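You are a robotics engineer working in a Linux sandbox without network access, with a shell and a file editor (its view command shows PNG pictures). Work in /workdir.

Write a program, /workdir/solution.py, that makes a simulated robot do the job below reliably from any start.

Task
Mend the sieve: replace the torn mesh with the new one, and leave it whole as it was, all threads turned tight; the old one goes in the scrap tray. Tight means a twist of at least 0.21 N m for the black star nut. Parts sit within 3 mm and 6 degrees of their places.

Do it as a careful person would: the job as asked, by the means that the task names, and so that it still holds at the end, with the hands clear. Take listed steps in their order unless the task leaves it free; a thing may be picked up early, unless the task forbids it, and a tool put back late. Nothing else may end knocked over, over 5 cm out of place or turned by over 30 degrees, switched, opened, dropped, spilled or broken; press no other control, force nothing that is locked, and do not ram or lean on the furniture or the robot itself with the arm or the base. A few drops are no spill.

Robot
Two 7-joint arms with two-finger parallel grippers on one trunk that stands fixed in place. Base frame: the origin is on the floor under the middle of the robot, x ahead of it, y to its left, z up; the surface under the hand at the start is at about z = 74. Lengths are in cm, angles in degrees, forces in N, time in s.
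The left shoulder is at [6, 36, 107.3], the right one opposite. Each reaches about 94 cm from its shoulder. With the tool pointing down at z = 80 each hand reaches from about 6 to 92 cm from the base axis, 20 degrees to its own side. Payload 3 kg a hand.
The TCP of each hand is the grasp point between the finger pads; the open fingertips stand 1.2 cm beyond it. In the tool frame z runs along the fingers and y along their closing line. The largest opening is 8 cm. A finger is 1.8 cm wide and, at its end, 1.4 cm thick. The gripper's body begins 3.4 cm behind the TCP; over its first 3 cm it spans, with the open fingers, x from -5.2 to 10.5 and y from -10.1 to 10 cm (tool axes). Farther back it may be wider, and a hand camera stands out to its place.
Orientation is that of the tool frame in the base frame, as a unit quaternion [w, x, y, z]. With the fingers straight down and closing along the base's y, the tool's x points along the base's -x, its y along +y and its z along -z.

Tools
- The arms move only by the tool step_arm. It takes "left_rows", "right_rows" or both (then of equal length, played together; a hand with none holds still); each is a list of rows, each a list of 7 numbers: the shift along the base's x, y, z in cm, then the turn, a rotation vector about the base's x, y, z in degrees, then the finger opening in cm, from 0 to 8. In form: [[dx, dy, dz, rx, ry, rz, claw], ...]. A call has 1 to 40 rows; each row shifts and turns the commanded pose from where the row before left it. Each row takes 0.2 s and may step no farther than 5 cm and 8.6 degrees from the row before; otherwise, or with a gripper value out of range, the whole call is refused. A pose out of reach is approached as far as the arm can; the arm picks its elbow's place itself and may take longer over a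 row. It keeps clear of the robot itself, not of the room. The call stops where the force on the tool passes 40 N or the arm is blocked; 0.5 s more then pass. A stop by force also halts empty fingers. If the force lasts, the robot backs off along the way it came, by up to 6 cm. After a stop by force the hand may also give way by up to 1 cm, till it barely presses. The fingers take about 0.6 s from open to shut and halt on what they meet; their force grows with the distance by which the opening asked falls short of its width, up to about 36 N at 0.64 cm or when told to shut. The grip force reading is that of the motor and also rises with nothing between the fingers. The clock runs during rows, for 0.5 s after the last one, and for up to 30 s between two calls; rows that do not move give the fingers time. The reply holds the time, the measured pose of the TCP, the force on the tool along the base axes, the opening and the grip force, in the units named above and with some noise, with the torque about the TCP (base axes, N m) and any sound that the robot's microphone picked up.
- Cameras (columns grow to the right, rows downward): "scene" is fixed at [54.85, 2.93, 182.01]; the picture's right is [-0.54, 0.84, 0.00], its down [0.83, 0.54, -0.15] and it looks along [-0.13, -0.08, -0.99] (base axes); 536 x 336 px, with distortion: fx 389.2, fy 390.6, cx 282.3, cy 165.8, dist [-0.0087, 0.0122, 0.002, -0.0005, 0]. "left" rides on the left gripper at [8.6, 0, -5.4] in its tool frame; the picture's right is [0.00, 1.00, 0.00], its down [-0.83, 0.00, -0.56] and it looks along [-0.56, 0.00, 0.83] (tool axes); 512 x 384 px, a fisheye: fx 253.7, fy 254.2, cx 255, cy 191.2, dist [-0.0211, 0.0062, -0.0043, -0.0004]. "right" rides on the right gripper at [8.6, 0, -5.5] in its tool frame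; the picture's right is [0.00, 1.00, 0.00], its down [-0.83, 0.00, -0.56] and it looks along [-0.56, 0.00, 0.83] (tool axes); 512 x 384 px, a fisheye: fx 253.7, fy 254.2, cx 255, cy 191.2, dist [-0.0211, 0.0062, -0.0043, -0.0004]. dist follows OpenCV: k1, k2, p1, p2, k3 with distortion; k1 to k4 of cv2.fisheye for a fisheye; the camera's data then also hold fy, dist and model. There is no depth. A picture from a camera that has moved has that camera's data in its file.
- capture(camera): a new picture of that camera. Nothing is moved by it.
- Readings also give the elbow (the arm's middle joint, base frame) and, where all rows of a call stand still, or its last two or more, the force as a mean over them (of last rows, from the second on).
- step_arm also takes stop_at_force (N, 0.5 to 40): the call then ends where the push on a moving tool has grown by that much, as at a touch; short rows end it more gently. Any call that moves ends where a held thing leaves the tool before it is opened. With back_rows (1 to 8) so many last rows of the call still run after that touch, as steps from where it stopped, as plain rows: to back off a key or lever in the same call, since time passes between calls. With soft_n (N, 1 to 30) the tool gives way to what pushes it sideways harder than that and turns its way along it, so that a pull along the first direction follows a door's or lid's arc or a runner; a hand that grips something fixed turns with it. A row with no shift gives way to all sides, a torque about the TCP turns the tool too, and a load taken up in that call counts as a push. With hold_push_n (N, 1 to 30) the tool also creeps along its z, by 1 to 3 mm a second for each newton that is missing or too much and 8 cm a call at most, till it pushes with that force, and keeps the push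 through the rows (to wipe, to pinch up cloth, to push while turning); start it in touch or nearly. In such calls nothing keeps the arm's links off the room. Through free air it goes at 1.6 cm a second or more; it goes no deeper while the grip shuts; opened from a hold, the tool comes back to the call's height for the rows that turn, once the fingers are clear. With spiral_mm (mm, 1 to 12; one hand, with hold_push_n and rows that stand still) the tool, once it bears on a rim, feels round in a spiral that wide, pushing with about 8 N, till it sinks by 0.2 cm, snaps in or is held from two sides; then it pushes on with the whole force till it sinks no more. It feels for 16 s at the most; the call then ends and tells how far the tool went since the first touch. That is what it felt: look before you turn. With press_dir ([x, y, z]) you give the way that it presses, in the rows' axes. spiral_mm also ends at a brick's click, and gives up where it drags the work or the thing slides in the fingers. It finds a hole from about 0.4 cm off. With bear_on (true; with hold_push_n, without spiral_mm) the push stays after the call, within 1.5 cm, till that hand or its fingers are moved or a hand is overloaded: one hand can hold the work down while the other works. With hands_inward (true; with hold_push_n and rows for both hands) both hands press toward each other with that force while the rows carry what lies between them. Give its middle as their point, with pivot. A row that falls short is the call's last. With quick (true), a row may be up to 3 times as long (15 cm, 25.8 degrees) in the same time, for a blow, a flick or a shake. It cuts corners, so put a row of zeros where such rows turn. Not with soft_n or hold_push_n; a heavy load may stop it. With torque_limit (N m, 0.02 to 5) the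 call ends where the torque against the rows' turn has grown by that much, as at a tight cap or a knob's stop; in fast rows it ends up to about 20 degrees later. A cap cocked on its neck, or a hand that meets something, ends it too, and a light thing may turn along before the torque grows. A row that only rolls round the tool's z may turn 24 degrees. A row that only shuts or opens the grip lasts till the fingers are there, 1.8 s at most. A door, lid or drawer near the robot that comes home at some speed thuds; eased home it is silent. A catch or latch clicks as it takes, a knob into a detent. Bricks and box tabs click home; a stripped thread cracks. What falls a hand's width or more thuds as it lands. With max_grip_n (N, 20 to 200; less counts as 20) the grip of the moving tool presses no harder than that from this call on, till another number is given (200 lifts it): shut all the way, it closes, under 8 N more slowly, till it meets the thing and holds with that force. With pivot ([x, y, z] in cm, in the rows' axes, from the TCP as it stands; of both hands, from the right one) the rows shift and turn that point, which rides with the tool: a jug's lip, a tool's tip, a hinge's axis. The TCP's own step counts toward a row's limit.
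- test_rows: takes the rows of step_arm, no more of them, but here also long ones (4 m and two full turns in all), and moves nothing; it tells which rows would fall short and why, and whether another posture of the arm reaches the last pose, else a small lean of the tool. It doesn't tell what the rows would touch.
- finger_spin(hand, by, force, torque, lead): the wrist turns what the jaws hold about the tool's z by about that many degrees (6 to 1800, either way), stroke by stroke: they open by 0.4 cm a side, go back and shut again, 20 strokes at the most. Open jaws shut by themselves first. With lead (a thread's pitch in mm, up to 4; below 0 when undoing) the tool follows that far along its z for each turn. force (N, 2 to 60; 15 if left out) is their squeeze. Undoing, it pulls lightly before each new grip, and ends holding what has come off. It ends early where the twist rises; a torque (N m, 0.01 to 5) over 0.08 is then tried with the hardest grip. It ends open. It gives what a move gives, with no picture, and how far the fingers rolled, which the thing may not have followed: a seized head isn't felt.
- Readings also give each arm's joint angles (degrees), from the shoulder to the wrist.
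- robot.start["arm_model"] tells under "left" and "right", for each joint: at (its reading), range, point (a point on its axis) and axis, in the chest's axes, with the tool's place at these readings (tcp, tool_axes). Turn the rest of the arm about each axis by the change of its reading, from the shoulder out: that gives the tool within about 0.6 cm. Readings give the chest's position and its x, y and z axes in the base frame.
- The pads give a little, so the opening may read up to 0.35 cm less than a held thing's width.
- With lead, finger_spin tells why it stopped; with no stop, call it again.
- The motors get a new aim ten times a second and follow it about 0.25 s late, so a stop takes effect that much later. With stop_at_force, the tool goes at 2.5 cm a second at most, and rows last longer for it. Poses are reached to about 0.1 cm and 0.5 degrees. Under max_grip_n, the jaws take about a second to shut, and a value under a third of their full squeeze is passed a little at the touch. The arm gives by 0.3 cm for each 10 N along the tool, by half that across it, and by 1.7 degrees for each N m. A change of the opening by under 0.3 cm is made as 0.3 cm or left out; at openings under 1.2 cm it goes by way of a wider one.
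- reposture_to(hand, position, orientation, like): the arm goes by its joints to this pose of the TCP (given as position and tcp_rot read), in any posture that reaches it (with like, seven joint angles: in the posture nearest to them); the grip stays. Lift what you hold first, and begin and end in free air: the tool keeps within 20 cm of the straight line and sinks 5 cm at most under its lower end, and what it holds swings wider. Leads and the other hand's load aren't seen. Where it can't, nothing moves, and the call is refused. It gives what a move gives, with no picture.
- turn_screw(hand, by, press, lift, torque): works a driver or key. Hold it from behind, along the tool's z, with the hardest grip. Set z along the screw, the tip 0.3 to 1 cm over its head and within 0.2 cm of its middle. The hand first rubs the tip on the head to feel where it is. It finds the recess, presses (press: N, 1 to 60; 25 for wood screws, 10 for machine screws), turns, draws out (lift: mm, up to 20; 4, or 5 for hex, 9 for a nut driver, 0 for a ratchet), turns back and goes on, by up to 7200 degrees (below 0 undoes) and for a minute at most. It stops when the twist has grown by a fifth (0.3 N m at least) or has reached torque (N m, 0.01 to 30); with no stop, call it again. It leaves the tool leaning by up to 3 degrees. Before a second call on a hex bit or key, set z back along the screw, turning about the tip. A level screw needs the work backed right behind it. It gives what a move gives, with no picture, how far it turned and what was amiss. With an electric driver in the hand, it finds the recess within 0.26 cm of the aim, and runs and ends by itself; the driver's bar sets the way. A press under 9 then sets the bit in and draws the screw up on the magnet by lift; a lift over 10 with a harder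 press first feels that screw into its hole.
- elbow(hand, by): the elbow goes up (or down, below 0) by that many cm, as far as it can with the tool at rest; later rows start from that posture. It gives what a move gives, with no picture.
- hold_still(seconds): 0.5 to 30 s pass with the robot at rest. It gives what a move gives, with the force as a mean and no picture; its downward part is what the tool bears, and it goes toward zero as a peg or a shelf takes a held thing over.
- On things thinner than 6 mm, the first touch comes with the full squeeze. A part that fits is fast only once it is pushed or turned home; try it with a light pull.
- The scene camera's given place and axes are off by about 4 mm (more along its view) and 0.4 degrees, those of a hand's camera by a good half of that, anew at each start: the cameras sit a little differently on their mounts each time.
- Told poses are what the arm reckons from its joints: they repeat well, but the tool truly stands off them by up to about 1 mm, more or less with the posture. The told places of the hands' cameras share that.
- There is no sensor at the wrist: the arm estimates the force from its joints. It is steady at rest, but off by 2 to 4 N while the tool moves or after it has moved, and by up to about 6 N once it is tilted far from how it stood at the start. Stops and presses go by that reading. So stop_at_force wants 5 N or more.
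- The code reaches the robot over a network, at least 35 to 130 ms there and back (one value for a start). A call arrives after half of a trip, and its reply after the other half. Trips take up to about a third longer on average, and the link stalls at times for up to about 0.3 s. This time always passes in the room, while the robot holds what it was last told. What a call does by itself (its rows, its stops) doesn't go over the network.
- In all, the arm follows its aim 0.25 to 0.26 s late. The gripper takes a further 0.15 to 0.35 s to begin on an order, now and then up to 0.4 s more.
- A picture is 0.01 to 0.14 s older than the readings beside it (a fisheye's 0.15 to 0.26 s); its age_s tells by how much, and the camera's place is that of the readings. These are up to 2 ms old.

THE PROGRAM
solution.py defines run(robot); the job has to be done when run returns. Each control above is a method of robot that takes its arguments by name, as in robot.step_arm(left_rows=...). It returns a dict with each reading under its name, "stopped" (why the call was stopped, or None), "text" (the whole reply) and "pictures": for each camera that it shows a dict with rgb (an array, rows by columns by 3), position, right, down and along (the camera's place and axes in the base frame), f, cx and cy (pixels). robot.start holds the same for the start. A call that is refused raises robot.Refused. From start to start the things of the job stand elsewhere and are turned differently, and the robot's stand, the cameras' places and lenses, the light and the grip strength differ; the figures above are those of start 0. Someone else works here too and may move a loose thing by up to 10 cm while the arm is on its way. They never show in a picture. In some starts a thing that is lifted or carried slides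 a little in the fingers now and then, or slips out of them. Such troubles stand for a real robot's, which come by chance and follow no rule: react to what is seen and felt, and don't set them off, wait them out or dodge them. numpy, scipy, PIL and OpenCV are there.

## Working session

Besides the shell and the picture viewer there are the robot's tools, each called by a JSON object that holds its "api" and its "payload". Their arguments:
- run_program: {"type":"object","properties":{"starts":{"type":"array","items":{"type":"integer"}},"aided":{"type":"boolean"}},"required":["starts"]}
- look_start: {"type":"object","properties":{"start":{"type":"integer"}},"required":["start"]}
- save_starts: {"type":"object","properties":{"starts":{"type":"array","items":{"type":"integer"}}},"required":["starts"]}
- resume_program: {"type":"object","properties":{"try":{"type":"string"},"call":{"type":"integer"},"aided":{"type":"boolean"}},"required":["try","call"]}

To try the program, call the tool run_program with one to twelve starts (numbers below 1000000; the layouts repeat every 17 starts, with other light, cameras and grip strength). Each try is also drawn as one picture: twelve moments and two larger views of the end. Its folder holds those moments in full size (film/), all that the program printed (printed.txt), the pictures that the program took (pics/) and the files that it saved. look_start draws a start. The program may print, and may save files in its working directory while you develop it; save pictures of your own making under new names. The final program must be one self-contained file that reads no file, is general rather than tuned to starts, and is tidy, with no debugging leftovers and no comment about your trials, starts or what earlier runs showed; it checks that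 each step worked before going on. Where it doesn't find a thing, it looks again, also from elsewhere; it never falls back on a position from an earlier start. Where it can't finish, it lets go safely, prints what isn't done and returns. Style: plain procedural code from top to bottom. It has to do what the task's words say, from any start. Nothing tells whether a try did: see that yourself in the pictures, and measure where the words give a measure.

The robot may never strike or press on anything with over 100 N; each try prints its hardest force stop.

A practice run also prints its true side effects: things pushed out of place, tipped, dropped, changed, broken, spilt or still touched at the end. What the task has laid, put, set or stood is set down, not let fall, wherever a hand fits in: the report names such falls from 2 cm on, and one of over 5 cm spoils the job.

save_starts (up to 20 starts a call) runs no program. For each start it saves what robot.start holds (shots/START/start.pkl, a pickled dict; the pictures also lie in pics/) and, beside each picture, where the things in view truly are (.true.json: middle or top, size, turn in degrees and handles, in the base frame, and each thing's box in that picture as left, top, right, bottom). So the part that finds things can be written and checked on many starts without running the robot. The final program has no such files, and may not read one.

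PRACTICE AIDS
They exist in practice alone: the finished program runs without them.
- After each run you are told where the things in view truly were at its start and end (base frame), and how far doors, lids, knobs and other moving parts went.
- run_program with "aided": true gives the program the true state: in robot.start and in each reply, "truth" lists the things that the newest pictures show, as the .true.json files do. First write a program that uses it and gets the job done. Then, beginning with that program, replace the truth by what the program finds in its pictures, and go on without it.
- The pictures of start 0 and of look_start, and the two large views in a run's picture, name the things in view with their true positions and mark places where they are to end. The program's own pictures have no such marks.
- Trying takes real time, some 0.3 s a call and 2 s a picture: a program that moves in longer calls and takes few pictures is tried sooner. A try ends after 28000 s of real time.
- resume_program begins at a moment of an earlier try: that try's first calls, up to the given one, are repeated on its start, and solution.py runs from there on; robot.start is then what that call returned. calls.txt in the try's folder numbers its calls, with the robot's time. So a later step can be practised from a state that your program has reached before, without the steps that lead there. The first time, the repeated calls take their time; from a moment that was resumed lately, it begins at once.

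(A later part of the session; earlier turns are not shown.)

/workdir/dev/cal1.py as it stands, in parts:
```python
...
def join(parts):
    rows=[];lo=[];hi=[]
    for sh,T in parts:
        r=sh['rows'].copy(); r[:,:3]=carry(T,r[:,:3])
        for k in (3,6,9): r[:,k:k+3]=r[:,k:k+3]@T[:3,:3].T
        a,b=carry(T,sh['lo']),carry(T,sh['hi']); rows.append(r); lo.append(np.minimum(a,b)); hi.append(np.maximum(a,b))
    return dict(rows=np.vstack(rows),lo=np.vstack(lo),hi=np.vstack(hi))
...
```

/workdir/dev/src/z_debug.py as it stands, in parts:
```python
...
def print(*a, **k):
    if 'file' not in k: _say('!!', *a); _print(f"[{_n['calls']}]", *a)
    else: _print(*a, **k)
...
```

```bash
cd /workdir && sed -i 's/ truetilt 0 *$//' runs/014_*/log.txt; cut -c1-220 runs/014_start1/log.txt | sed -n '160,290p'
```

```text
[127|249s]   step l n2 [40.93, -2.9, 87.98] aim (41.00 -3.04 88.00 y25.0 t0.6) F[2.2, -0.7, -1.8] w3.62 j3 -31.2  
[128|250s]   elbo l n0 [40.92, -2.92, 87.95] aim (41.00 -3.04 88.00 y25.0 t0.6) F[2.1, -0.1, -1.6] w3.62 j3 -31.2 {'hand': 'left', 'by': 20} 
[128|250s] STEP take_off first handle
[129|254s]   step l n19 [60.93, 20.79, 88.82] aim (61.06 20.88 88.85 y-111.3 t0.1) F[-0.6, -0.6, -0.6] w6.02 j3 -18.1  
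[130|254s]   see base frame [0.63] (57.33 11.12 74.03 y68.6 t0.0) err [ 0.03 -0.08  0.03] y0.6
[130|254s]   see first handle [0.55] (61.10 20.59 79.99 y68.4 t0.1) err [-0.01 -0.12  0.08] y0.4 truetilt 8 
[131|256s]   step l n2 [61.14, 20.8, 84.3] aim (61.22 20.88 84.29 y-111.6 t0.0) F[0.7, -1.0, -0.2] w6.02 j3 -17.6  
[132|256s]   see base frame [0.69] (57.33 11.13 74.04 y68.6 t0.0) err [ 0.03 -0.07  0.04] y0.6
[132|256s]   see first handle [0.5] (61.14 20.67 80.06 y68.4 t0.3) err [ 0.03 -0.04  0.16] y0.4 truetilt 8 
[133|258s]   step l n5 [61.3, 20.94, 81.95] aim (61.31 21.00 81.95 y-111.7 t0.2) F[0.7, -2.2, 1.6] w6.02 j3 -16.1 {'stop_at_force': 7} 
[134|260s]   step l n1 [61.29, 20.95, 81.95] aim (61.31 21.00 81.95 y-111.7 t0.2) F[0.9, -1.7, 1.2] w4.94 j3 -16.1  
[135|261s]   step l n3 [61.25, 20.96, 86.38] aim (61.31 21.00 86.41 y-111.7 t0.2) F[0.0, -0.7, -1.9] w4.94 j3 -17.7  
[136|264s]   step l n14 [47.62, 26.16, 80.87] aim (47.72 26.15 80.89 y-21.2 t0.2) F[-0.7, 0.0, -1.1] w4.94 j3 -29.6  
[137|264s]   load first handle [np.float64(0.31), np.float64(0.74)] (0.53 -0.00 -1.74 y179.8 t6.9) err [ 0.1  -0.01  0.1 ] y0.4 truetilt 7
[138|266s]   step l n2 [47.58, 26.06, 76.82] aim (47.70 26.11 76.80 y-21.1 t6.9) F[0.6, -1.6, -0.1] w4.94 j3 -26.2  
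[139|267s]   step l n3 [47.58, 26.05, 75.93] aim (47.70 26.11 75.65 y-21.1 t6.9) F[0.3, -0.7, -0.6] w4.94 j3 -24.7 {'stop_at_force': 7} stopped in row 3 (left hand): the force on the tool changed by as much as was asked;
[140|268s]   step l n1 [47.57, 26.04, 75.94] aim (47.58 26.05 75.93 y-20.9 t6.8) F[0.3, -0.8, -0.3] w5.95 j3 -24.7  
[141|270s]   step l n3 [47.57, 26.04, 82.92] aim (47.58 26.05 82.93 y-20.9 t6.8) F[1.7, -0.5, -1.0] w5.95 j3 -35.5  
[142|270s]   see first handle [0.9] (47.85 25.97 74.03 y158.9 t0.4) err [0.07 0.03 0.04] y-0.1
[143|271s]   step l n2 [47.54, 26.1, 87.97] aim (47.58 26.05 88.00 y-20.9 t6.8) F[-1.2, 0.7, -3.3] w5.95 j3 -40.1  
[144|272s]   elbo l n0 [47.55, 26.11, 87.96] aim (47.58 26.05 88.00 y-20.9 t6.8) F[-1.2, 0.9, -2.9] w5.95 j3 -40.1 {'hand': 'left', 'by': 20} 
[144|272s] STEP take_off second handle
[145|275s]   step l n14 [53.61, 1.32, 88.76] aim (53.53 1.45 88.84 y68.6 t0.0) F[-1.1, -0.4, -0.8] w5.95 j3 -39.1  
[146|275s]   see base frame [0.68] (57.30 11.24 73.97 y68.4 t0.0) err [-0.    0.04 -0.03] y0.4
[146|275s]   see second handle [0.51] (53.54 1.82 79.95 y-111.2 t0.1) err [0.06 0.03 0.05] y-0.2 truetilt 8 
[147|277s]   step l n2 [53.49, 1.5, 84.13] aim (53.43 1.54 84.25 y68.8 t0.0) F[1.1, -1.1, 1.6] w5.95 j3 -35.0  
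[148|277s]   see base frame [0.58] (57.33 11.29 74.00 y68.4 t0.0) err [ 0.03  0.09 -0.  ] y0.4
[148|277s]   see second handle [np.float64(0.43)] (53.57 1.87 79.98 y-111.2 t0.1) err [0.09 0.08 0.08] y-0.2 truetilt 8 FAILED
[148|277s] !! Trying again: the second handle is not where it was
[149|279s]   step l n2 [53.5, 1.47, 87.99] aim (53.51 1.47 88.00 y68.8 t0.2) F[3.3, -0.3, -1.8] w5.95 j3 -38.0  
[150|280s]   step l n5 [51.91, -0.06, 93.05] aim (51.94 -0.03 93.00 y49.3 t0.0) F[0.7, -0.3, 0.3] w5.95 j3 -37.6  
[151|280s]   search left second handle [0.51, 0.37, 0.43, 0.31, 0.39, 0.85, 0.59, 0.52] (53.55 1.93 80.19 y-110.6 t7.7)
[152|283s]   step l n4 [51.9, 0.02, 88.04] aim (51.93 0.04 88.00 y49.4 t0.0) F[0.0, -1.6, 0.4] w5.95 j3 -34.0  
[153|283s]   see second handle [0.82] (53.59 1.98 80.19 y-110.5 t7.8) err [0.07 0.02 0.06] y0.5 truetilt 8 
[154|286s]   step l n9 [39.93, 30.98, 104.01] aim (40.00 31.00 104.00 y0.0 t0.0) F[1.4, -1.7, 0.5] w5.95 j3 -42.6  
[155|290s]   step r n13 [55.02, 12.45, 95.97] aim (55.11 12.44 96.00 y-27.3 t0.0) F[0.6, -1.6, -0.2] w8.0 j3 18.1  
[156|290s]   see base frame [0.67] (56.88 11.25 73.91 y68.2 t0.4) err [-0.4   0.03 -0.09] y0.2
[157|294s]   step r n16 [56.78, 8.86, 95.99] aim (56.79 8.75 96.00 y87.9 t0.0) F[-0.3, -1.7, 0.1] w8.0 j3 35.5  
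[158|294s]   see base frame [0.79] (57.46 10.79 73.83 y68.1 t0.1) err [ 0.16 -0.4  -0.17] y0.1
[159|298s]   step r n16 [59.7, 11.8, 95.93] aim (59.78 11.74 96.00 y-157.7 t0.0) F[0.1, -1.9, 0.5] w8.0 j3 51.0  
[160|298s]   see base frame [0.79] (57.64 11.46 73.90 y68.1 t0.4) err [ 0.31  0.27 -0.1 ] y0.1
[161|303s]   step r n19 [53.41, 1.57, 88.99] aim (53.41 1.46 89.03 y69.5 t7.8) F[-0.7, -2.4, 0.3] w6.0 j3 33.4  
[162|303s]   see second handle [0.87] (53.55 1.93 80.21 y-110.6 t7.8) err [ 0.04 -0.04  0.08] y0.4 truetilt 8 
[163|305s]   step r n2 [53.29, 1.56, 84.41] aim (53.37 1.40 84.45 y69.4 t7.8) F[-1.1, -2.0, 0.0] w6.0 j3 29.5  
[164|305s]   see second handle [0.85] (53.58 1.91 80.20 y-110.6 t8.2) err [ 0.06 -0.06  0.06] y0.4 truetilt 8 
[165|307s]   step r n5 [53.41, 1.5, 82.04] aim (53.43 1.33 82.09 y69.2 t8.1) F[0.0, -2.8, 0.3] w6.0 j3 27.1 {'stop_at_force': 7} 
[166|309s]   step r n1 [53.42, 1.49, 82.05] aim (53.43 1.33 82.09 y69.2 t8.1) F[-0.1, -2.7, 0.2] w4.94 j3 27.1  
[167|310s]   step r n4 [53.4, 1.48, 86.82] aim (53.43 1.33 86.85 y69.2 t8.1) F[0.2, -1.8, 0.3] w1.2 j3 32.6  stopped in row 4 (right hand): the held thing left the tool; the commanded pose is now the measured one
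[167|310s] !! Trying again: the second handle slipped out of the fingers
[168|311s]   step r n1 [53.39, 1.47, 86.78] aim (53.40 1.48 86.82 y69.2 t8.1) F[0.4, -1.5, 0.2] w2.0 j3 32.6  
[169|312s]   step r n1 [53.35, 1.47, 87.96] aim (53.40 1.48 88.00 y69.2 t8.1) F[0.2, -1.8, -0.3] w2.0 j3 33.6  
[170|314s]   step r n10 [40.03, -31.03, 104.0] aim (40.00 -31.00 104.00 y0.0 t0.0) F[0.5, -2.4, -0.4] w2.0 j3 21.5  
[171|317s]   step l n10 [51.31, 3.08, 92.98] aim (51.34 3.05 93.00 y-27.4 t0.0) F[0.2, -2.1, 1.3] w5.95 j3 -49.9  
[172|317s]   search left second handle [0.75, 0.53, 0.52, 0.4, 0.58, 0.76, 0.28, 0.64] (53.82 1.76 79.87 y-109.6 t6.5)
[173|320s]   step l n4 [51.6, 2.93, 87.95] aim (51.59 2.89 88.00 y-27.0 t0.0) F[0.9, -0.6, 2.3] w5.95 j3 -43.9  
[174|320s]   see second handle [0.81] (53.72 1.87 80.11 y-109.3 t7.8) err [ 0.12  0.   -0.12] y-0.3 truetilt 9 
[175|324s]   step l n13 [53.58, 1.32, 88.97] aim (53.52 1.36 88.95 y-109.3 t7.8) F[0.2, -0.6, -0.9] w5.95 j3 -33.0  
[176|324s]   see second handle [0.89] (53.59 1.83 80.11 y-108.6 t8.1) err [ 0.01 -0.06 -0.13] y0.4 truetilt 9 
[177|325s]   step l n2 [53.46, 1.27, 84.37] aim (53.39 1.30 84.34 y-108.6 t8.1) F[-0.2, -0.4, 3.3] w5.95 j3 -31.2  
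[178|325s]   see second handle [0.83] (53.60 1.83 80.16 y-108.7 t8.3) err [ 0.01 -0.05 -0.08] y0.3 truetilt 9 
[179|327s]   step l n5 [53.39, 1.26, 82.01] aim (53.27 1.28 81.97 y-108.6 t8.4) F[0.5, 0.3, 0.5] w5.95 j3 -29.4 {'stop_at_force': 7} 
[180|329s]   step l n1 [53.4, 1.27, 82.0] aim (53.27 1.28 81.97 y-108.6 t8.4) F[0.8, -0.1, 0.4] w4.93 j3 -29.4  
[181|330s]   step l n4 [53.36, 1.29, 86.87] aim (53.27 1.28 86.85 y-108.6 t8.4) F[1.8, -2.7, -1.0] w4.93 j3 -31.8  
[182|334s]   step l n15 [41.41, 13.89, 80.87] aim (41.31 13.90 80.90 y-19.3 t0.5) F[0.2, -1.4, 0.7] w4.93 j3 -40.6  
[183|334s]   load second handle [np.float64(0.7), np.float64(0.72)] (-0.29 0.00 -1.89 y0.1 t0.4) err [0.14 0.05 0.03] y0.4 truetilt 1
[184|335s]   step l n2 [41.32, 13.9, 76.88] aim (41.28 13.91 76.89 y-19.3 t0.4) F[1.2, 0.1, 1.1] w4.93 j3 -29.3  
[185|337s]   step l n3 [41.41, 13.88, 75.91] aim (41.28 13.91 75.74 y-19.3 t0.4) F[2.4, 0.8, 1.7] w4.93 j3 -26.8 {'stop_at_force': 7} stopped in row 3 (left hand): the force on the tool changed by as much as was asked; t
[186|338s]   step l n1 [41.35, 13.93, 75.9] aim (41.41 13.88 75.91 y-19.2 t0.6) F[3.0, 0.5, 0.5] w6.03 j3 -26.8  
[187|339s]   step l n3 [41.35, 13.89, 82.89] aim (41.41 13.88 82.91 y-19.2 t0.6) F[0.7, -0.7, -2.0] w6.03 j3 -45.7  
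[188|339s]   see second handle [0.9] (40.98 14.03 74.00 y-19.1 t0.4) err [0.08 0.01 0.01] y-0.1
[189|341s]   step l n2 [41.25, 13.85, 87.99] aim (41.41 13.88 88.00 y-19.2 t0.6) F[-0.2, -1.7, -0.7] w6.03 j3 -59.6  
[190|342s]   elbo l n0 [41.27, 13.87, 87.99] aim (41.41 13.88 88.00 y-19.2 t0.6) F[0.0, -2.4, -0.1] w6.03 j3 -59.5 {'hand': 'left', 'by': 20} 
[190|342s] STEP take_off clamp frame
[191|345s]   step l n14 [51.2, 13.68, 87.08] aim (51.10 13.68 87.10 y-111.8 t0.0) F[-0.7, 0.8, 1.9] w4.03 j3 -41.1  
[192|345s]   see base frame [0.82] (57.41 11.22 74.04 y68.5 t0.0) err [0.11 0.02 0.04] y0.5
[192|345s]   see clamp frame [0.9] (57.40 11.22 77.54 y68.5 t0.2) err [0.   0.02 0.09] y0.5
[193|347s]   step l n2 [51.24, 13.68, 82.53] aim (51.17 13.68 82.54 y-111.5 t0.0) F[2.0, -1.5, 0.0] w4.03 j3 -35.3  
[194|347s]   see base frame [0.81] (57.40 11.21 74.03 y68.6 t0.0) err [0.1  0.01 0.03] y0.6
[194|347s]   see clamp frame [0.9] (57.40 11.19 77.54 y68.5 t0.2) err [-0.   -0.    0.09] y0.5
[195|349s]   step l n5 [51.13, 13.61, 80.07] aim (51.07 13.68 80.13 y-111.2 t0.4) F[0.2, -1.6, 0.4] w4.03 j3 -31.9 {'stop_at_force': 7} 
[196|350s]   step l n1 [51.13, 13.61, 80.09] aim (51.07 13.68 80.13 y-111.2 t0.4) F[-0.1, -1.3, 1.9] w2.56 j3 -31.9  
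[197|352s]   step l n5 [51.13, 13.62, 87.11] aim (51.07 13.68 87.10 y-111.2 t0.4) F[0.8, -2.5, -2.1] w2.56 j3 -42.6  
[198|354s]   step l n10 [70.82, 8.36, 81.57] aim (70.75 8.45 81.56 y-111.7 t0.4) F[2.1, -1.0, -2.9] w2.56 j3 -30.1  
[199|354s]   load clamp frame [0.93, 0.93] (-0.01 6.71 -2.60 y179.8 t0.2) err [0.04 0.   0.01] y-0.0
[200|356s]   step l n2 [70.77, 8.38, 77.59] aim (70.76 8.46 77.60 y-111.7 t0.2) F[1.3, -0.7, 0.4] w2.56 j3 -29.0  
[201|358s]   step l n3 [70.84, 8.37, 76.62] aim (70.76 8.46 76.45 y-111.7 t0.2) F[1.6, -1.1, -1.5] w2.56 j3 -28.4 {'stop_at_force': 7} stopped in row 3 (left hand): the force on the tool changed by as much as was asked; 
[202|359s]   step l n1 [70.85, 8.37, 76.64] aim (70.84 8.37 76.62 y-111.8 t0.1) F[1.6, -1.2, 0.9] w3.97 j3 -28.4  
[203|360s]   step l n3 [70.78, 8.37, 83.54] aim (70.84 8.37 83.62 y-111.8 t0.1) F[-0.4, 0.1, -2.3] w3.97 j3 -30.4  
[204|360s]   see clamp frame [0.92] (77.13 5.93 74.03 y68.1 t0.1) err [0.03 0.04 0.08] y0.1
[205|361s]   step l n2 [70.82, 8.36, 87.91] aim (70.84 8.37 88.00 y-111.8 t0.1) F[3.8, -1.1, -1.6] w3.97 j3 -32.9  
[206|363s]   elbo l n0 [70.83, 8.39, 87.94] aim (70.84 8.37 88.00 y-111.8 t0.1) F[2.1, -1.1, -1.0] w3.97 j3 -11.7 {'hand': 'left', 'by': 20} 
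[206|363s] STEP scrap torn mesh
[207|365s]   step l n7 [51.61, 12.41, 86.09] aim (51.64 12.40 86.03 y-111.4 t0.0) F[-0.6, -2.3, 2.6] w1.95 j3 -10.5  
[208|365s]   see base frame [0.86] (57.34 11.25 74.02 y68.4 t0.0) err [0.04 0.05 0.02] y0.4
[208|365s]   see torn mesh [0.78] (57.36 11.17 76.03 y68.8 t0.1) err [ 0.06 -0.02  0.03] y0.8
[209|366s]   step l n2 [51.61, 12.41, 81.44] aim (51.59 12.35 81.43 y-111.2 t0.0) F[-1.0, -4.2, -0.1] w1.95 j3 -10.4  
[210|366s]   see base frame [0.8] (57.24 11.02 73.97 y68.5 t0.0) err [-0.06 -0.18 -0.03] y0.5
[210|366s]   see torn mesh [0.82] (57.35 11.17 76.04 y68.8 t0.2) err [ 0.05 -0.03  0.04] y0.8
[211|368s]   step l n5 [51.55, 12.29, 78.94] aim (51.53 12.30 78.97 y-111.2 t0.2) F[0.0, -1.3, 2.0] w1.95 j3 -8.9 {'stop_at_force': 7} 
[212|370s]   step l n1 [51.56, 12.28, 78.93] aim (51.53 12.30 78.97 y-111.2 t0.2) F[0.0, -1.4, 1.8] w0.24 j3 -8.9  
[213|371s]   step l n6 [51.54, 12.32, 87.43] aim (51.53 12.30 87.43 y-111.2 t0.2) F[0.2, -1.0, -2.4] w0.24 j3 -11.4  
[214|375s]   step l n12 [48.63, -16.93, 86.18] aim (48.64 -16.95 86.17 y-99.1 t0.5) F[0.8, -1.3, 0.6] w0.24 j3 -0.3  
[215|375s]   see scrap tray [0.83] (53.97 -16.71 74.03 y80.5 t0.0) err [-0.02 -0.11  0.08] y0.5
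[216|376s]   step l n2 [48.05, -16.78, 81.57] aim (48.09 -16.81 81.53 y-99.5 t0.4) F[1.4, -2.0, 1.2] w0.24 j3 -1.4  
[217|376s]   load torn mesh [np.float64(0.05), np.float64(0.06)] (-1.06 5.81 -2.87 y179.9 t0.4) err [ 0.07 -0.04  0.14] y-0.2 truetilt 1
[217|376s] !! Trying again: the torn mesh cannot be made out in the fingers
[218|378s]   step l n4 [48.06, -16.78, 87.47] aim (48.08 -16.76 87.44 y-99.2 t0.3) F[0.8, -0.6, -2.1] w0.24 j3 -1.1  
[219|379s]   step l n3 [48.08, -16.76, 86.4] aim (48.09 -16.81 86.33 y-99.5 t0.4) F[0.3, -0.3, -0.8] w0.24 j3 -0.9  
[220|379s]   see scrap tray [0.9] (54.03 -16.49 74.12 y80.4 t0.0) err [0.03 0.11 0.17] y0.4
[221|381s]   step l n2 [48.14, -16.52, 81.62] aim (48.14 -16.58 81.62 y-99.6 t0.4) F[-0.6, -3.3, 0.1] w0.24 j3 -0.4  
[222|381s]   load torn mesh [np.float64(0.06), np.float64(0.06)] (-1.06 5.81 -2.87 y179.9 t0.4) err [ 0.03 -0.06  0.13] y0.3 truetilt 1
[222|381s] !! Trying again: the torn mesh cannot be made out in the fingers
[223|383s]   step l n4 [48.08, -16.53, 87.48] aim (48.14 -16.53 87.44 y-99.7 t0.4) F[0.8, -1.5, -1.4] w0.24 j3 0.0  
[224|384s]   step l n3 [48.12, -16.63, 86.48] aim (48.14 -16.58 86.42 y-99.6 t0.4) F[1.2, -1.2, -0.2] w0.24 j3 -1.5  
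[225|384s]   see scrap tray [0.92] (54.01 -16.52 74.04 y80.4 t0.0) err [0.01 0.08 0.09] y0.4
[226|385s]   step l n2 [48.15, -16.59, 81.58] aim (48.13 -16.61 81.55 y-99.5 t0.4) F[1.5, -1.3, 0.4] w0.24 j3 -1.0  
[227|385s]   load torn mesh [np.float64(0.06), np.float64(0.06)] (-1.06 5.81 -2.87 y179.9 t0.4) err [ 0.09 -0.04  0.08] y0.3 truetilt 1
[227|385s] !! Trying again: the torn mesh cannot be made out in the fingers
[228|387s]   step l n4 [48.09, -16.62, 87.48] aim (48.10 -16.61 87.45 y-99.7 t0.5) F[0.9, -0.8, -1.4] w0.24 j3 -0.7  
[229|388s]   step l n3 [48.06, -16.62, 86.34] aim (48.13 -16.61 86.35 y-99.5 t0.4) F[0.1, -1.1, -1.0] w0.24 j3 -0.6  
[230|388s]   see scrap tray [0.93] (54.02 -16.49 74.12 y80.4 t0.0) err [0.02 0.11 0.17] y0.4
[231|390s]   step l n2 [48.12, -16.52, 81.63] aim (48.14 -16.58 81.63 y-99.5 t0.4) F[2.1, -1.2, -0.2] w0.24 j3 -0.2  
[232|390s]   load torn mesh [np.float64(0.06), np.float64(0.06)] (-1.06 5.81 -2.87 y179.9 t0.4) err [ 0.02 -0.03  0.14] y0.3 truetilt 1
[232|390s] !! Trying again: the torn mesh cannot be made out in the fingers
[233|392s]   step l n4 [48.14, -16.57, 87.4] aim (48.13 -16.50 87.45 y-99.7 t0.5) F[0.3, -0.8, -3.3] w0.24 j3 -1.9  
[234|393s]   step l n3 [48.12, -16.65, 86.42] aim (48.14 -16.58 86.43 y-99.5 t0.4) F[-0.6, -2.3, -0.3] w0.24 j3 -1.8  
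[235|393s]   see scrap tray [0.93] (53.99 -16.53 74.05 y80.4 t0.0) err [-0.01  0.07  0.1 ] y0.4
[236|395s]   step l n2 [48.02, -16.69, 81.58] aim (48.11 -16.62 81.55 y-99.5 t0.4) F[1.7, -1.9, -0.5] w0.24 j3 -1.3  
[237|395s]   load torn mesh [np.float64(0.06), np.float64(0.06)] (-1.06 5.81 -2.87 y179.9 t0.4) err [-0.01 -0.02  0.1 ] y0.4 truetilt 1
[237|395s] !! Trying again: the torn mesh cannot be made out in the fingers
[238|396s]   step l n4 [48.06, -16.69, 87.4] aim (48.10 -16.71 87.42 y-99.6 t0.3) F[0.7, -1.2, -2.5] w0.24 j3 -0.9  
```

```bash
cd /workdir && cat > dev/sum.py <<'E'
import re,sys,glob,collections,numpy as np
for d in sorted(glob.glob(f'/workdir/runs/{sys.argv[1]}*')):
    sc=collections.defaultdict(list); step=''; out=[]
    for l in open(d+'/log.txt'):
        l=l.replace('np.float64','').rstrip()
        if 'STEP' in l: step=l.split('STEP ')[1]
        m=re.match(r'\[(\d+)\|\d+s\]\s+(see|load) (.*?) \[(.*?)\] \(.*?\)(?: err \[(.*?)\] y(\S+))?',l)
        if m:
            s=max(float(x.strip('() ')) for x in m[4].split(',')); e=np.array(m[5].split(),float) if m[5] else np.zeros(3)
            sc[(m[2]+' '+m[3].replace('first ','').replace('second ',''))].append((s,np.hypot(*e[:2]) if 'look_round' not in step else 0,int(m[1])))
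        if '!!' in l or 'END' in l or 'Error' in l or ('stopped' in l and 'as was asked' not in l) or 'sound' in l or 'heard' in l: out.append('   '+step[:22]+' '+re.sub(r'aim \(.*?\) ','',l)[:170])
    print(d.split('/')[-1],'; '.join(f"{k} {min(v)[0]:.2f}@{min(v)[2]}"+(f" e{max(x[1] for x in v):.2f}@{max(v,key=lambda x:x[1])[2]}" if max(x[1] for x in v)>0.2 else '') for k,v in sc.items()))
    if len(sys.argv)<3: print('\n'.join(out[:14]))
E
python dev/sum.py 014 q; grep -n -A22 "STEP take_off first handle" runs/014_start5/log.txt | cut -c1-200; tail -32 runs/014_start13/log.txt | cut -c1-200
```

```text
014_start1 see base frame 0.58@117 e0.43@158; see nut 0.62@24; load nut 0.74@121; see handle 0.43@148; load handle 0.72@183; see clamp frame 0.90@194; load clamp frame 0.93@199; see torn mesh 0.78@208; see scrap tray 0.83@215; load torn mesh 0.06@237
014_start13 see base frame 0.58@102 e0.30@173; see nut 0.60@20; load nut 0.61@113; see handle 0.37@148 e0.40@148; load handle 0.73@138; see clamp frame 0.86@177; load clamp frame 0.80@184; see torn mesh 0.71@193; see scrap tray 0.86@200; load torn mesh 0.03@217
014_start14 see base frame 0.55@106 e0.35@180; see nut 0.55@24 e0.21@12; load nut 0.71@113; see handle 0.44@138 e0.66@123; load handle 0.71@128; see clamp frame 0.84@160; load clamp frame 0.90@167; see torn mesh 0.64@182; see scrap tray 0.84@214 e1.15@219; load torn mesh 0.10@221 e0.25@225
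014_start5 see base frame 0.57@39; see nut 0.66@74; load nut 0.66@102; see handle 0.42@136; load handle 0.85@126; see clamp frame 0.89@158; load clamp frame 0.92@165; see torn mesh 0.75@174; see scrap tray 0.91@201; load torn mesh 0.04@188
136:[107|224s] STEP take_off first handle
137-[108|225s]   step l n2 [49.9, -4.16, 88.04] aim (49.96 -4.19 88.00 y49.0 t0.7) F[1.2, 0.3, 0.2] w3.6 j3 -23.2  
138-[109|229s]   step l n16 [51.08, 25.34, 88.68] aim (51.05 25.31 88.74 y-65.6 t0.3) F[1.8, 0.2, 1.2] w6.02 j3 -19.1  
139-[110|229s]   see base frame [0.65] (55.40 15.82 73.98 y114.4 t0.0) err [ 0.1  -0.08 -0.02] y0.4
140-[110|229s]   see first handle [0.57] (51.17 25.06 79.96 y114.1 t0.0) err [ 0.11 -0.08  0.06] y0.1 truetilt 8 
141-[111|231s]   step l n1 [51.04, 25.4, 84.29] aim (51.04 25.33 84.26 y-65.9 t0.0) F[0.6, -0.6, 0.6] w6.02 j3 -20.2  
142-[112|231s]   see base frame [0.62] (55.41 15.85 73.98 y114.3 t0.0) err [ 0.11 -0.05 -0.02] y0.3
143-[112|231s]   see first handle [np.float64(0.45)] (51.19 25.09 79.95 y114.1 t0.0) err [ 0.14 -0.05  0.05] y0.1 truetilt 8 FAILED
144-[112|231s] !! Trying again: the first handle is not where it was
145-[113|232s]   step l n2 [51.01, 25.4, 88.06] aim (51.02 25.40 88.00 y-66.0 t0.3) F[0.7, -0.2, -0.3] w6.02 j3 -22.3  
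146-[114|234s]   step l n4 [50.2, 27.35, 93.07] aim (50.18 27.38 93.00 y-66.3 t0.0) F[-1.2, -0.2, -0.1] w6.02 j3 -23.7  
147-[115|234s]   search left first handle [0.93, 0.58, 0.58, 0.62, 0.63, 0.0, 0.61, np.float64(0.66)] (51.14 24.94 80.06 y113.9 t6.4)
148-[116|237s]   step l n4 [50.24, 27.27, 88.02] aim (50.24 27.27 88.00 y-69.0 t0.0) F[-0.5, -0.8, -0.7] w6.02 j3 -22.9  
149-[117|237s]   see first handle [0.87] (51.19 24.99 80.21 y114.2 t7.4) err [0.08 0.01 0.1 ] y0.2 truetilt 8 
150-[118|239s]   step l n4 [51.08, 25.53, 89.14] aim (50.98 25.50 89.06 y-65.8 t7.4) F[1.2, 0.4, 0.5] w6.02 j3 -20.7  
151-[119|239s]   see first handle [0.86] (51.14 24.97 80.21 y113.8 t7.4) err [ 0.04 -0.01  0.09] y-0.2 truetilt 8 
152-[120|240s]   step l n2 [50.91, 25.49, 84.46] aim (50.94 25.48 84.45 y-66.2 t7.4) F[0.7, -0.4, -0.2] w6.02 j3 -17.1  
153-[121|240s]   see first handle [0.87] (51.20 24.98 80.17 y114.1 t7.4) err [ 0.09 -0.    0.06] y0.1 truetilt 8 
154-[122|242s]   step l n5 [51.08, 25.45, 82.13] aim (51.02 25.45 82.04 y-65.7 t7.5) F[-0.7, 0.7, 1.6] w6.02 j3 -13.8 {'stop_at_force': 7} 
155-[123|244s]   step l n1 [51.08, 25.46, 82.14] aim (51.02 25.45 82.04 y-65.7 t7.5) F[-0.4, 1.2, 1.6] w4.93 j3 -13.8  
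156-[124|245s]   step l n4 [51.08, 25.46, 87.03] aim (51.02 25.45 86.92 y-65.7 t7.5) F[0.6, 0.8, 0.1] w4.93 j3 -18.7  
157-[125|249s]   step l n16 [47.21, -12.81, 81.18] aim (47.14 -12.81 81.01 y-110.9 t0.2) F[0.5, -0.6, 0.3] w4.93 j3 -4.8  
158-[126|249s]   load first handle [0.85, 0.85] (0.28 0.03 -1.96 y-179.9 t0.2) err [-0.02 -0.08  0.07] y0.3
[220|396s]   see scrap tray [0.93] (62.57 -19.53 74.06 y81.5 t0.0) err [-0.03  0.07  0.11] y-0.5
[221|397s]   step l n2 [56.81, -19.72, 81.74] aim (56.77 -19.70 81.67 y-98.7 t0.0) F[-0.3, 0.5, 0.1] w0.22 j3 14.6  
[222|397s]   load torn mesh [np.float64(0.03), np.float64(0.03)] (-1.04 5.71 -3.01 y-179.8 t0.1) err [-0.13  0.1   0.06] y0.5
[222|397s] !! Trying again: the torn mesh cannot be made out in the fingers
[223|399s]   step l n4 [56.79, -19.67, 87.56] aim (56.78 -19.65 87.56 y-98.8 t0.2) F[1.0, 0.3, -0.3] w0.22 j3 15.6  
[224|401s]   step l n3 [56.84, -19.69, 86.43] aim (56.77 -19.70 86.47 y-98.7 t0.0) F[0.5, 0.0, 0.8] w0.22 j3 15.3  
[225|401s]   see scrap tray [0.93] (62.56 -19.56 74.06 y81.6 t0.0) err [-0.04  0.04  0.11] y-0.4
[226|402s]   step l n2 [56.79, -19.78, 81.66] aim (56.76 -19.73 81.68 y-98.7 t0.0) F[-1.1, 0.4, 1.2] w0.22 j3 14.6  
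[227|402s]   load torn mesh [np.float64(0.03), np.float64(0.03)] (-1.04 5.71 -3.01 y-179.8 t0.1) err [-0.17  0.08  0.07] y0.5 truetilt 1
[227|402s] !! Trying again: the torn mesh cannot be made out in the fingers
[228|405s]   step l n4 [56.82, -19.74, 87.6] aim (56.74 -19.69 87.59 y-98.8 t0.3) F[0.0, -1.5, -0.8] w0.22 j3 15.5  
[229|406s]   step l n3 [56.82, -19.8, 86.53] aim (56.76 -19.73 86.48 y-98.7 t0.0) F[0.8, 0.0, 0.0] w0.22 j3 15.4  
[230|406s]   see scrap tray [0.91] (62.58 -19.43 74.09 y81.6 t0.0) err [-0.02  0.17  0.14] y-0.4
[231|407s]   step l n2 [56.81, -19.67, 81.73] aim (56.78 -19.60 81.71 y-98.6 t0.0) F[-0.4, -1.3, 0.9] w0.22 j3 14.7  
[232|407s]   load torn mesh [np.float64(0.03), np.float64(0.03)] (-1.04 5.71 -3.01 y-179.8 t0.1) err [-0.13  0.12  0.1 ] y0.5
[232|407s] !! Trying again: the torn mesh cannot be made out in the fingers
[233|410s]   step l n4 [56.82, -19.65, 87.49] aim (56.77 -19.64 87.54 y-98.8 t0.3) F[-0.3, -0.4, -0.8] w0.22 j3 15.7  
[233|410s] !! Stopped, as a step failed again and again. Not done: put the torn mesh in the scrap tray; put the new mesh on; put the clamp frame on; put the first handle on; put the second handle on; 
[234|415s]   step l n22 [83.99, 28.82, 82.06] aim (83.90 28.76 82.02 y-128.8 t0.1) F[0.1, 1.0, 0.3] w0.22 j3 15.4  
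[235|415s]   load torn mesh [0.73, 0.74] (-0.96 5.87 -3.01 y179.8 t0.5) err [ 0.07 -0.01  0.03] y-0.5
[236|416s]   step l n2 [83.85, 28.89, 77.94] aim (83.80 28.92 77.98 y-128.4 t0.5) F[1.2, 0.3, -0.9] w0.22 j3 15.1  
[237|418s]   step l n3 [83.87, 28.92, 77.93] aim (83.80 28.92 76.83 y-128.4 t0.5) F[0.8, 0.9, 0.3] w0.22 j3 15.1 {'stop_at_force': 7} stopped in row 3 (left hand): the force on the tool changed by as 
[238|419s]   step l n3 [83.86, 28.93, 77.93] aim (83.80 28.92 76.83 y-128.4 t0.5) F[1.2, 1.3, 0.2] w0.22 j3 15.1 {'stop_at_force': 7} stopped in row 3 (left hand): the force on the tool changed by as 
[238|419s] !! While leaving: something lies under the torn mesh
[239|420s]   step l n2 [83.85, 28.93, 77.92] aim (83.86 28.93 76.99 y-128.4 t0.6) F[1.1, 1.4, 0.2] w0.22 j3 15.1 {'stop_at_force': 7} stopped in row 2 (left hand): the force on the tool changed by as 
[240|421s]   step l n2 [83.88, 28.92, 77.91] aim (83.86 28.93 76.99 y-128.4 t0.6) F[0.3, 1.4, -0.4] w0.22 j3 15.2 {'stop_at_force': 7} stopped in row 2 (left hand): the force on the tool changed by as
[241|422s]   step l n1 [83.86, 28.92, 77.89] aim (83.88 28.92 77.91 y-128.6 t0.8) F[-0.3, 1.0, 0.3] w2.02 j3 15.2  
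[242|423s]   step l n3 [83.92, 28.94, 84.83] aim (83.88 28.92 84.91 y-128.6 t0.8) F[0.5, -1.3, -0.4] w2.02 j3 16.2  
[243|424s]   step l n2 [83.93, 28.95, 88.07] aim (83.92 28.94 88.00 y-128.5 t0.7) F[0.5, 2.1, -0.4] w2.02 j3 16.5  
[244|428s]   step l n16 [39.88, 31.07, 104.07] aim (40.00 31.00 104.00 y0.0 t0.0) F[1.1, 1.0, -0.2] w2.02 j3 13.6  
[245|429s]   step r n1 [39.96, -31.01, 103.95] aim (40.00 -31.00 104.00 y0.0 t0.0) F[-0.5, -0.7, -1.5] w3.96 j3 27.4  
[245|429s] END {'first nut': 2460, 'second nut': 2460} [0.07 0.13 0.12 0.04 0.04 0.01]
```

View /workdir/runs/014_start13/film.png

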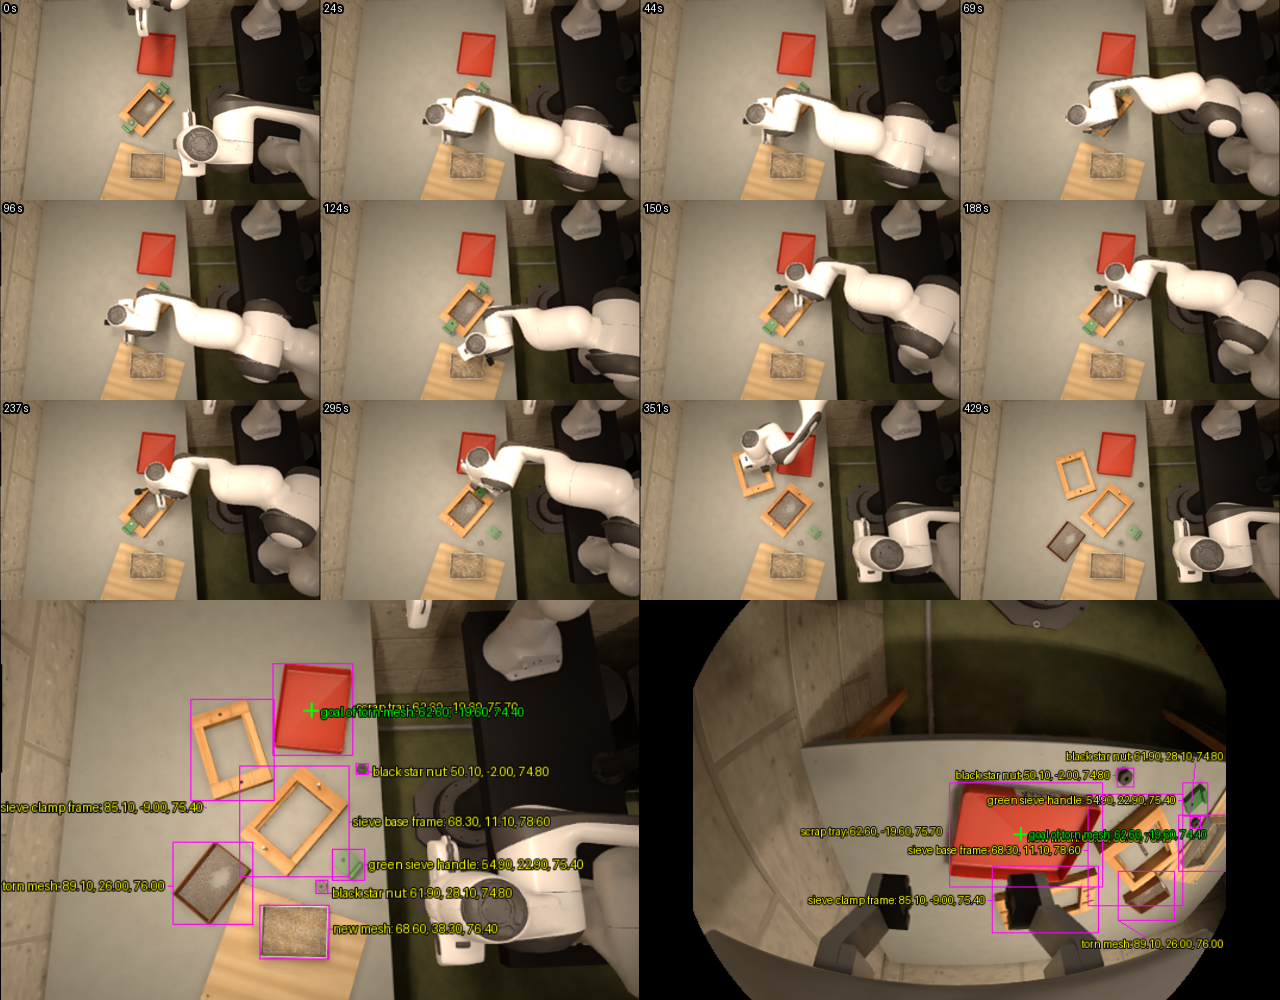

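```bash
cd /workdir && grep -A42 "STEP take_off second handle" runs/014_start13/log.txt | cut -c1-180; grep -A12 "STEP take_off first handle" runs/014_start14/log.txt | cut -c1-180; grep -B3 -A1 "^\[219|" runs/014_start14/log.txt | cut -c1-180; ls runs/014_start13/film
```

```text
[143|286s] STEP take_off second handle
[144|287s]   step l n2 [55.82, 22.02, 88.06] aim (55.73 22.15 88.00 y-41.8 t0.5) F[1.6, 0.2, 0.3] w6.05 j3 -6.9  
[145|290s]   step l n13 [61.27, 3.29, 88.78] aim (61.19 3.46 88.82 y47.8 t0.0) F[0.1, -1.4, 0.7] w6.05 j3 -16.9  
[146|290s]   see base frame [0.67] (68.31 11.17 74.02 y47.4 t0.0) err [0.01 0.07 0.02] y-0.6
[146|290s]   see second handle [0.57] (61.60 3.91 79.99 y-132.3 t0.3) err [0.22 0.33 0.09] y-1.3 truetilt 8 
[147|292s]   step l n2 [61.5, 3.56, 84.38] aim (61.40 3.70 84.29 y47.7 t0.0) F[0.2, 0.4, 1.7] w6.05 j3 -15.4  
[148|292s]   see base frame [0.61] (68.31 11.17 74.03 y47.4 t0.0) err [0.01 0.07 0.03] y-0.6
[148|292s]   see second handle [np.float64(0.37)] (61.60 3.91 80.01 y-132.3 t0.3) err [0.23 0.33 0.11] y-1.3 truetilt 8 FAILED
[148|292s] !! Trying again: the second handle is not where it was
[149|294s]   step l n2 [61.45, 3.58, 87.96] aim (61.52 3.55 88.00 y47.8 t0.3) F[-0.4, 0.7, -0.1] w6.05 j3 -16.4  
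[150|295s]   step l n4 [59.92, 2.06, 93.0] aim (59.93 2.05 93.00 y48.1 t0.0) F[-0.4, 1.1, -0.6] w6.05 j3 -17.0  
[151|295s]   search left second handle [0.47, 0.45, 0.35, 0.35, 0.88, 0.37, 0.39, 0.6] (61.47 3.75 80.20 y-131.6 t7.7)
[152|298s]   step l n4 [59.91, 1.85, 87.99] aim (59.87 1.83 88.00 y50.1 t0.0) F[-0.9, -1.6, 2.9] w6.05 j3 -15.9  
[153|298s]   see second handle [0.88] (61.46 3.78 80.23 y-131.2 t7.7) err [-0.02  0.05  0.1 ] y-0.2 truetilt 8 
[154|300s]   step l n4 [61.07, 3.33, 89.11] aim (61.08 3.37 89.07 y48.8 t7.7) F[-1.5, 0.3, -0.3] w6.05 j3 -20.4  
[155|300s]   see second handle [0.87] (61.44 3.77 80.22 y-131.4 t7.8) err [-0.04  0.04  0.09] y-0.4 truetilt 8 
[156|302s]   step l n2 [61.13, 3.43, 84.46] aim (61.06 3.36 84.47 y48.6 t7.8) F[-0.1, -0.2, 0.4] w6.05 j3 -19.0  
[157|302s]   see second handle [np.float64(0.84)] (61.45 3.78 80.23 y-131.5 t7.5) err [-0.03  0.06  0.11] y-0.5 truetilt 8 
[158|304s]   step l n5 [61.03, 3.3, 82.05] aim (61.01 3.33 82.08 y48.5 t7.7) F[1.1, 0.5, 0.5] w6.05 j3 -18.2 {'stop_at_force': 7} 
[159|306s]   step l n1 [61.02, 3.3, 82.05] aim (61.01 3.33 82.08 y48.5 t7.7) F[1.2, 0.8, 0.4] w4.93 j3 -18.1  
[160|307s]   step l n4 [61.01, 3.36, 86.76] aim (61.01 3.33 86.78 y48.5 t7.7) F[-1.7, -1.1, -1.6] w4.93 j3 -19.4  
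[161|313s]   step l n25 [52.02, 66.48, 80.91] aim (51.96 66.40 80.89 y-86.5 t0.1) F[-0.2, -1.0, 1.2] w4.93 j3 -9.5  
[162|313s]   load second handle [0.93, 0.94] (0.36 0.09 -1.91 y-179.9 t0.2) err [ 0.05 -0.02  0.05] y-0.2 truetilt 1
[163|314s]   step l n2 [51.93, 66.34, 76.87] aim (51.90 66.36 76.91 y-86.3 t0.2) F[-0.3, -0.7, 0.7] w4.93 j3 -7.7  
[164|316s]   step l n3 [51.99, 66.4, 75.98] aim (51.90 66.36 75.76 y-86.3 t0.2) F[0.6, -1.0, 2.0] w4.93 j3 -7.4 {'stop_at_force': 7} stopped in row 3 (left hand): the force on the 
[165|317s]   step l n1 [51.98, 66.4, 75.98] aim (51.99 66.40 75.98 y-86.5 t0.1) F[0.3, -1.3, 1.6] w6.03 j3 -7.4  
[166|318s]   step l n3 [51.88, 66.42, 82.94] aim (51.99 66.40 82.98 y-86.5 t0.1) F[0.2, -0.2, 0.8] w6.03 j3 -9.5  
[167|318s]   see second handle [0.88] (52.05 66.00 74.05 y93.3 t0.3) err [ 0.05 -0.    0.05] y-0.7
[167|318s] STEP take_off clamp frame
[168|320s]   step l n2 [51.89, 66.37, 87.93] aim (51.99 66.40 88.00 y-86.5 t0.1) F[-0.8, 0.4, -0.1] w6.03 j3 -10.6  
[169|323s]   step l n11 [39.92, 30.98, 103.89] aim (40.00 31.00 104.00 y0.0 t0.0) F[0.3, 0.2, 0.4] w6.03 j3 14.6  
[170|326s]   step r n13 [63.17, 10.05, 95.92] aim (63.23 10.12 96.00 y-32.9 t0.0) F[0.4, -0.8, -1.0] w7.99 j3 14.9  
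[171|326s]   see base frame [0.78] (68.33 11.18 73.88 y47.8 t0.2) err [ 0.02  0.07 -0.12] y-0.2
[172|331s]   step r n16 [65.63, 7.03, 95.98] aim (65.61 7.00 96.00 y82.1 t0.0) F[-1.4, -1.8, -1.8] w7.99 j3 31.6  
[173|331s]   see base frame [0.84] (68.38 11.41 73.89 y47.6 t0.4) err [ 0.05  0.3  -0.11] y-0.4
[174|335s]   step r n16 [65.06, 7.82, 95.99] aim (64.99 7.85 96.00 y-162.8 t0.0) F[-0.2, -0.5, -0.8] w7.99 j3 49.1  
[175|335s]   see base frame [0.83] (68.13 11.31 73.85 y47.7 t0.2) err [-0.18  0.2  -0.15] y-0.3
[176|341s]   step r n21 [63.33, 15.87, 87.1] aim (63.32 15.80 87.10 y47.7 t0.0) F[1.2, -0.1, -1.4] w4.0 j3 23.0  
[177|341s]   see base frame [0.79] (68.26 11.29 74.01 y47.5 t0.0) err [-0.04  0.18  0.01] y-0.5
[177|341s]   see clamp frame [0.86] (68.26 11.29 77.52 y47.6 t0.3) err [-0.04  0.09  0.07] y-0.4
[178|342s]   step r n2 [63.36, 15.85, 82.59] aim (63.31 15.80 82.53 y47.6 t0.0) F[0.3, -0.5, -1.8] w4.0 j3 23.9  
[179|342s]   see base frame [0.85] (68.25 11.29 74.01 y47.6 t0.0) err [-0.05  0.19  0.01] y-0.4
[179|342s]   see clamp frame [0.87] (68.26 11.30 77.53 y47.6 t0.3) err [-0.05  0.09  0.08] y-0.4
[118|237s] STEP take_off first handle
[119|238s]   step l n2 [52.0, -7.03, 88.14] aim (52.03 -7.04 88.00 y23.2 t0.5) F[1.1, 0.0, 0.5] w3.59 j3 -25.5  
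[120|243s]   step l n20 [75.56, 12.93, 89.02] aim (75.63 12.88 88.83 y-125.3 t0.2) F[0.3, 0.1, -1.0] w5.97 j3 -2.0  
[121|243s]   see base frame [0.64] (69.60 4.29 74.01 y54.6 t0.0) err [-0.1  -0.11  0.01] y-0.4
[121|243s]   see first handle [0.6] (75.34 12.29 80.04 y54.8 t0.2) err [-0.24 -0.41  0.05] y-0.2 truetilt 9 
[122|245s]   step l n2 [75.47, 12.53, 84.58] aim (75.51 12.52 84.34 y-125.2 t0.0) F[-0.6, -0.4, -0.9] w5.97 j3 -1.4  
[123|245s]   see base frame [0.63] (69.61 4.29 74.06 y54.6 t0.0) err [-0.09 -0.11  0.06] y-0.4
[123|245s]   see first handle [0.59] (75.24 12.14 80.13 y54.9 t0.6) err [-0.35 -0.56  0.14] y-0.1 truetilt 9 
[124|247s]   step l n6 [75.42, 12.35, 81.96] aim (75.47 12.35 81.77 y-125.0 t0.4) F[0.2, -0.5, 0.7] w5.97 j3 -1.3 {'stop_at_force': 7} 
[125|249s]   step l n1 [75.44, 12.38, 81.97] aim (75.47 12.35 81.77 y-125.0 t0.4) F[0.3, -0.6, 0.4] w4.97 j3 -1.3  
[126|251s]   step l n4 [75.41, 12.44, 86.57] aim (75.47 12.35 86.37 y-125.0 t0.4) F[0.9, 1.2, 0.1] w4.97 j3 -1.0  
[127|254s]   step l n14 [52.59, 12.22, 81.13] aim (52.75 12.21 80.84 y-35.6 t0.7) F[0.4, 1.3, 0.7] w4.97 j3 -13.6  
[128|254s]   load first handle [np.float64(0.17), np.float64(0.71)] (-0.04 0.03 -1.71 y-179.9 t8.5) err [-0.03  0.02  0.1 ] y-0.5 truetilt 10
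[216|368s] !! Trying again: the torn mesh cannot be made out in the fingers
[217|370s]   step r n4 [56.75, -22.53, 87.55] aim (56.76 -22.44 87.62 y90.8 t0.8) F[-0.1, -0.1, -0.9] w0.24 j3 37.9  
[218|372s]   step r n3 [56.74, -22.45, 86.59] aim (56.76 -22.45 86.54 y90.9 t0.5) F[-1.5, 0.5, 0.4] w0.24 j3 37.1  
[219|372s]   see scrap tray [0.84] (62.61 -24.35 74.06 y91.0 t0.0) err [-0.09 -1.15  0.11] y0.0
[220|373s]   step r n2 [56.8, -23.57, 81.73] aim (56.78 -23.55 81.75 y90.8 t0.5) F[0.2, 0.4, -1.1] w0.24 j3 31.3  
00_0s.png
01_24s.png
02_44s.png
03_69s.png
04_96s.png
05_124s.png
06_150s.png
07_188s.png
08_237s.png
09_295s.png
10_351s.png
11_429s.png
```

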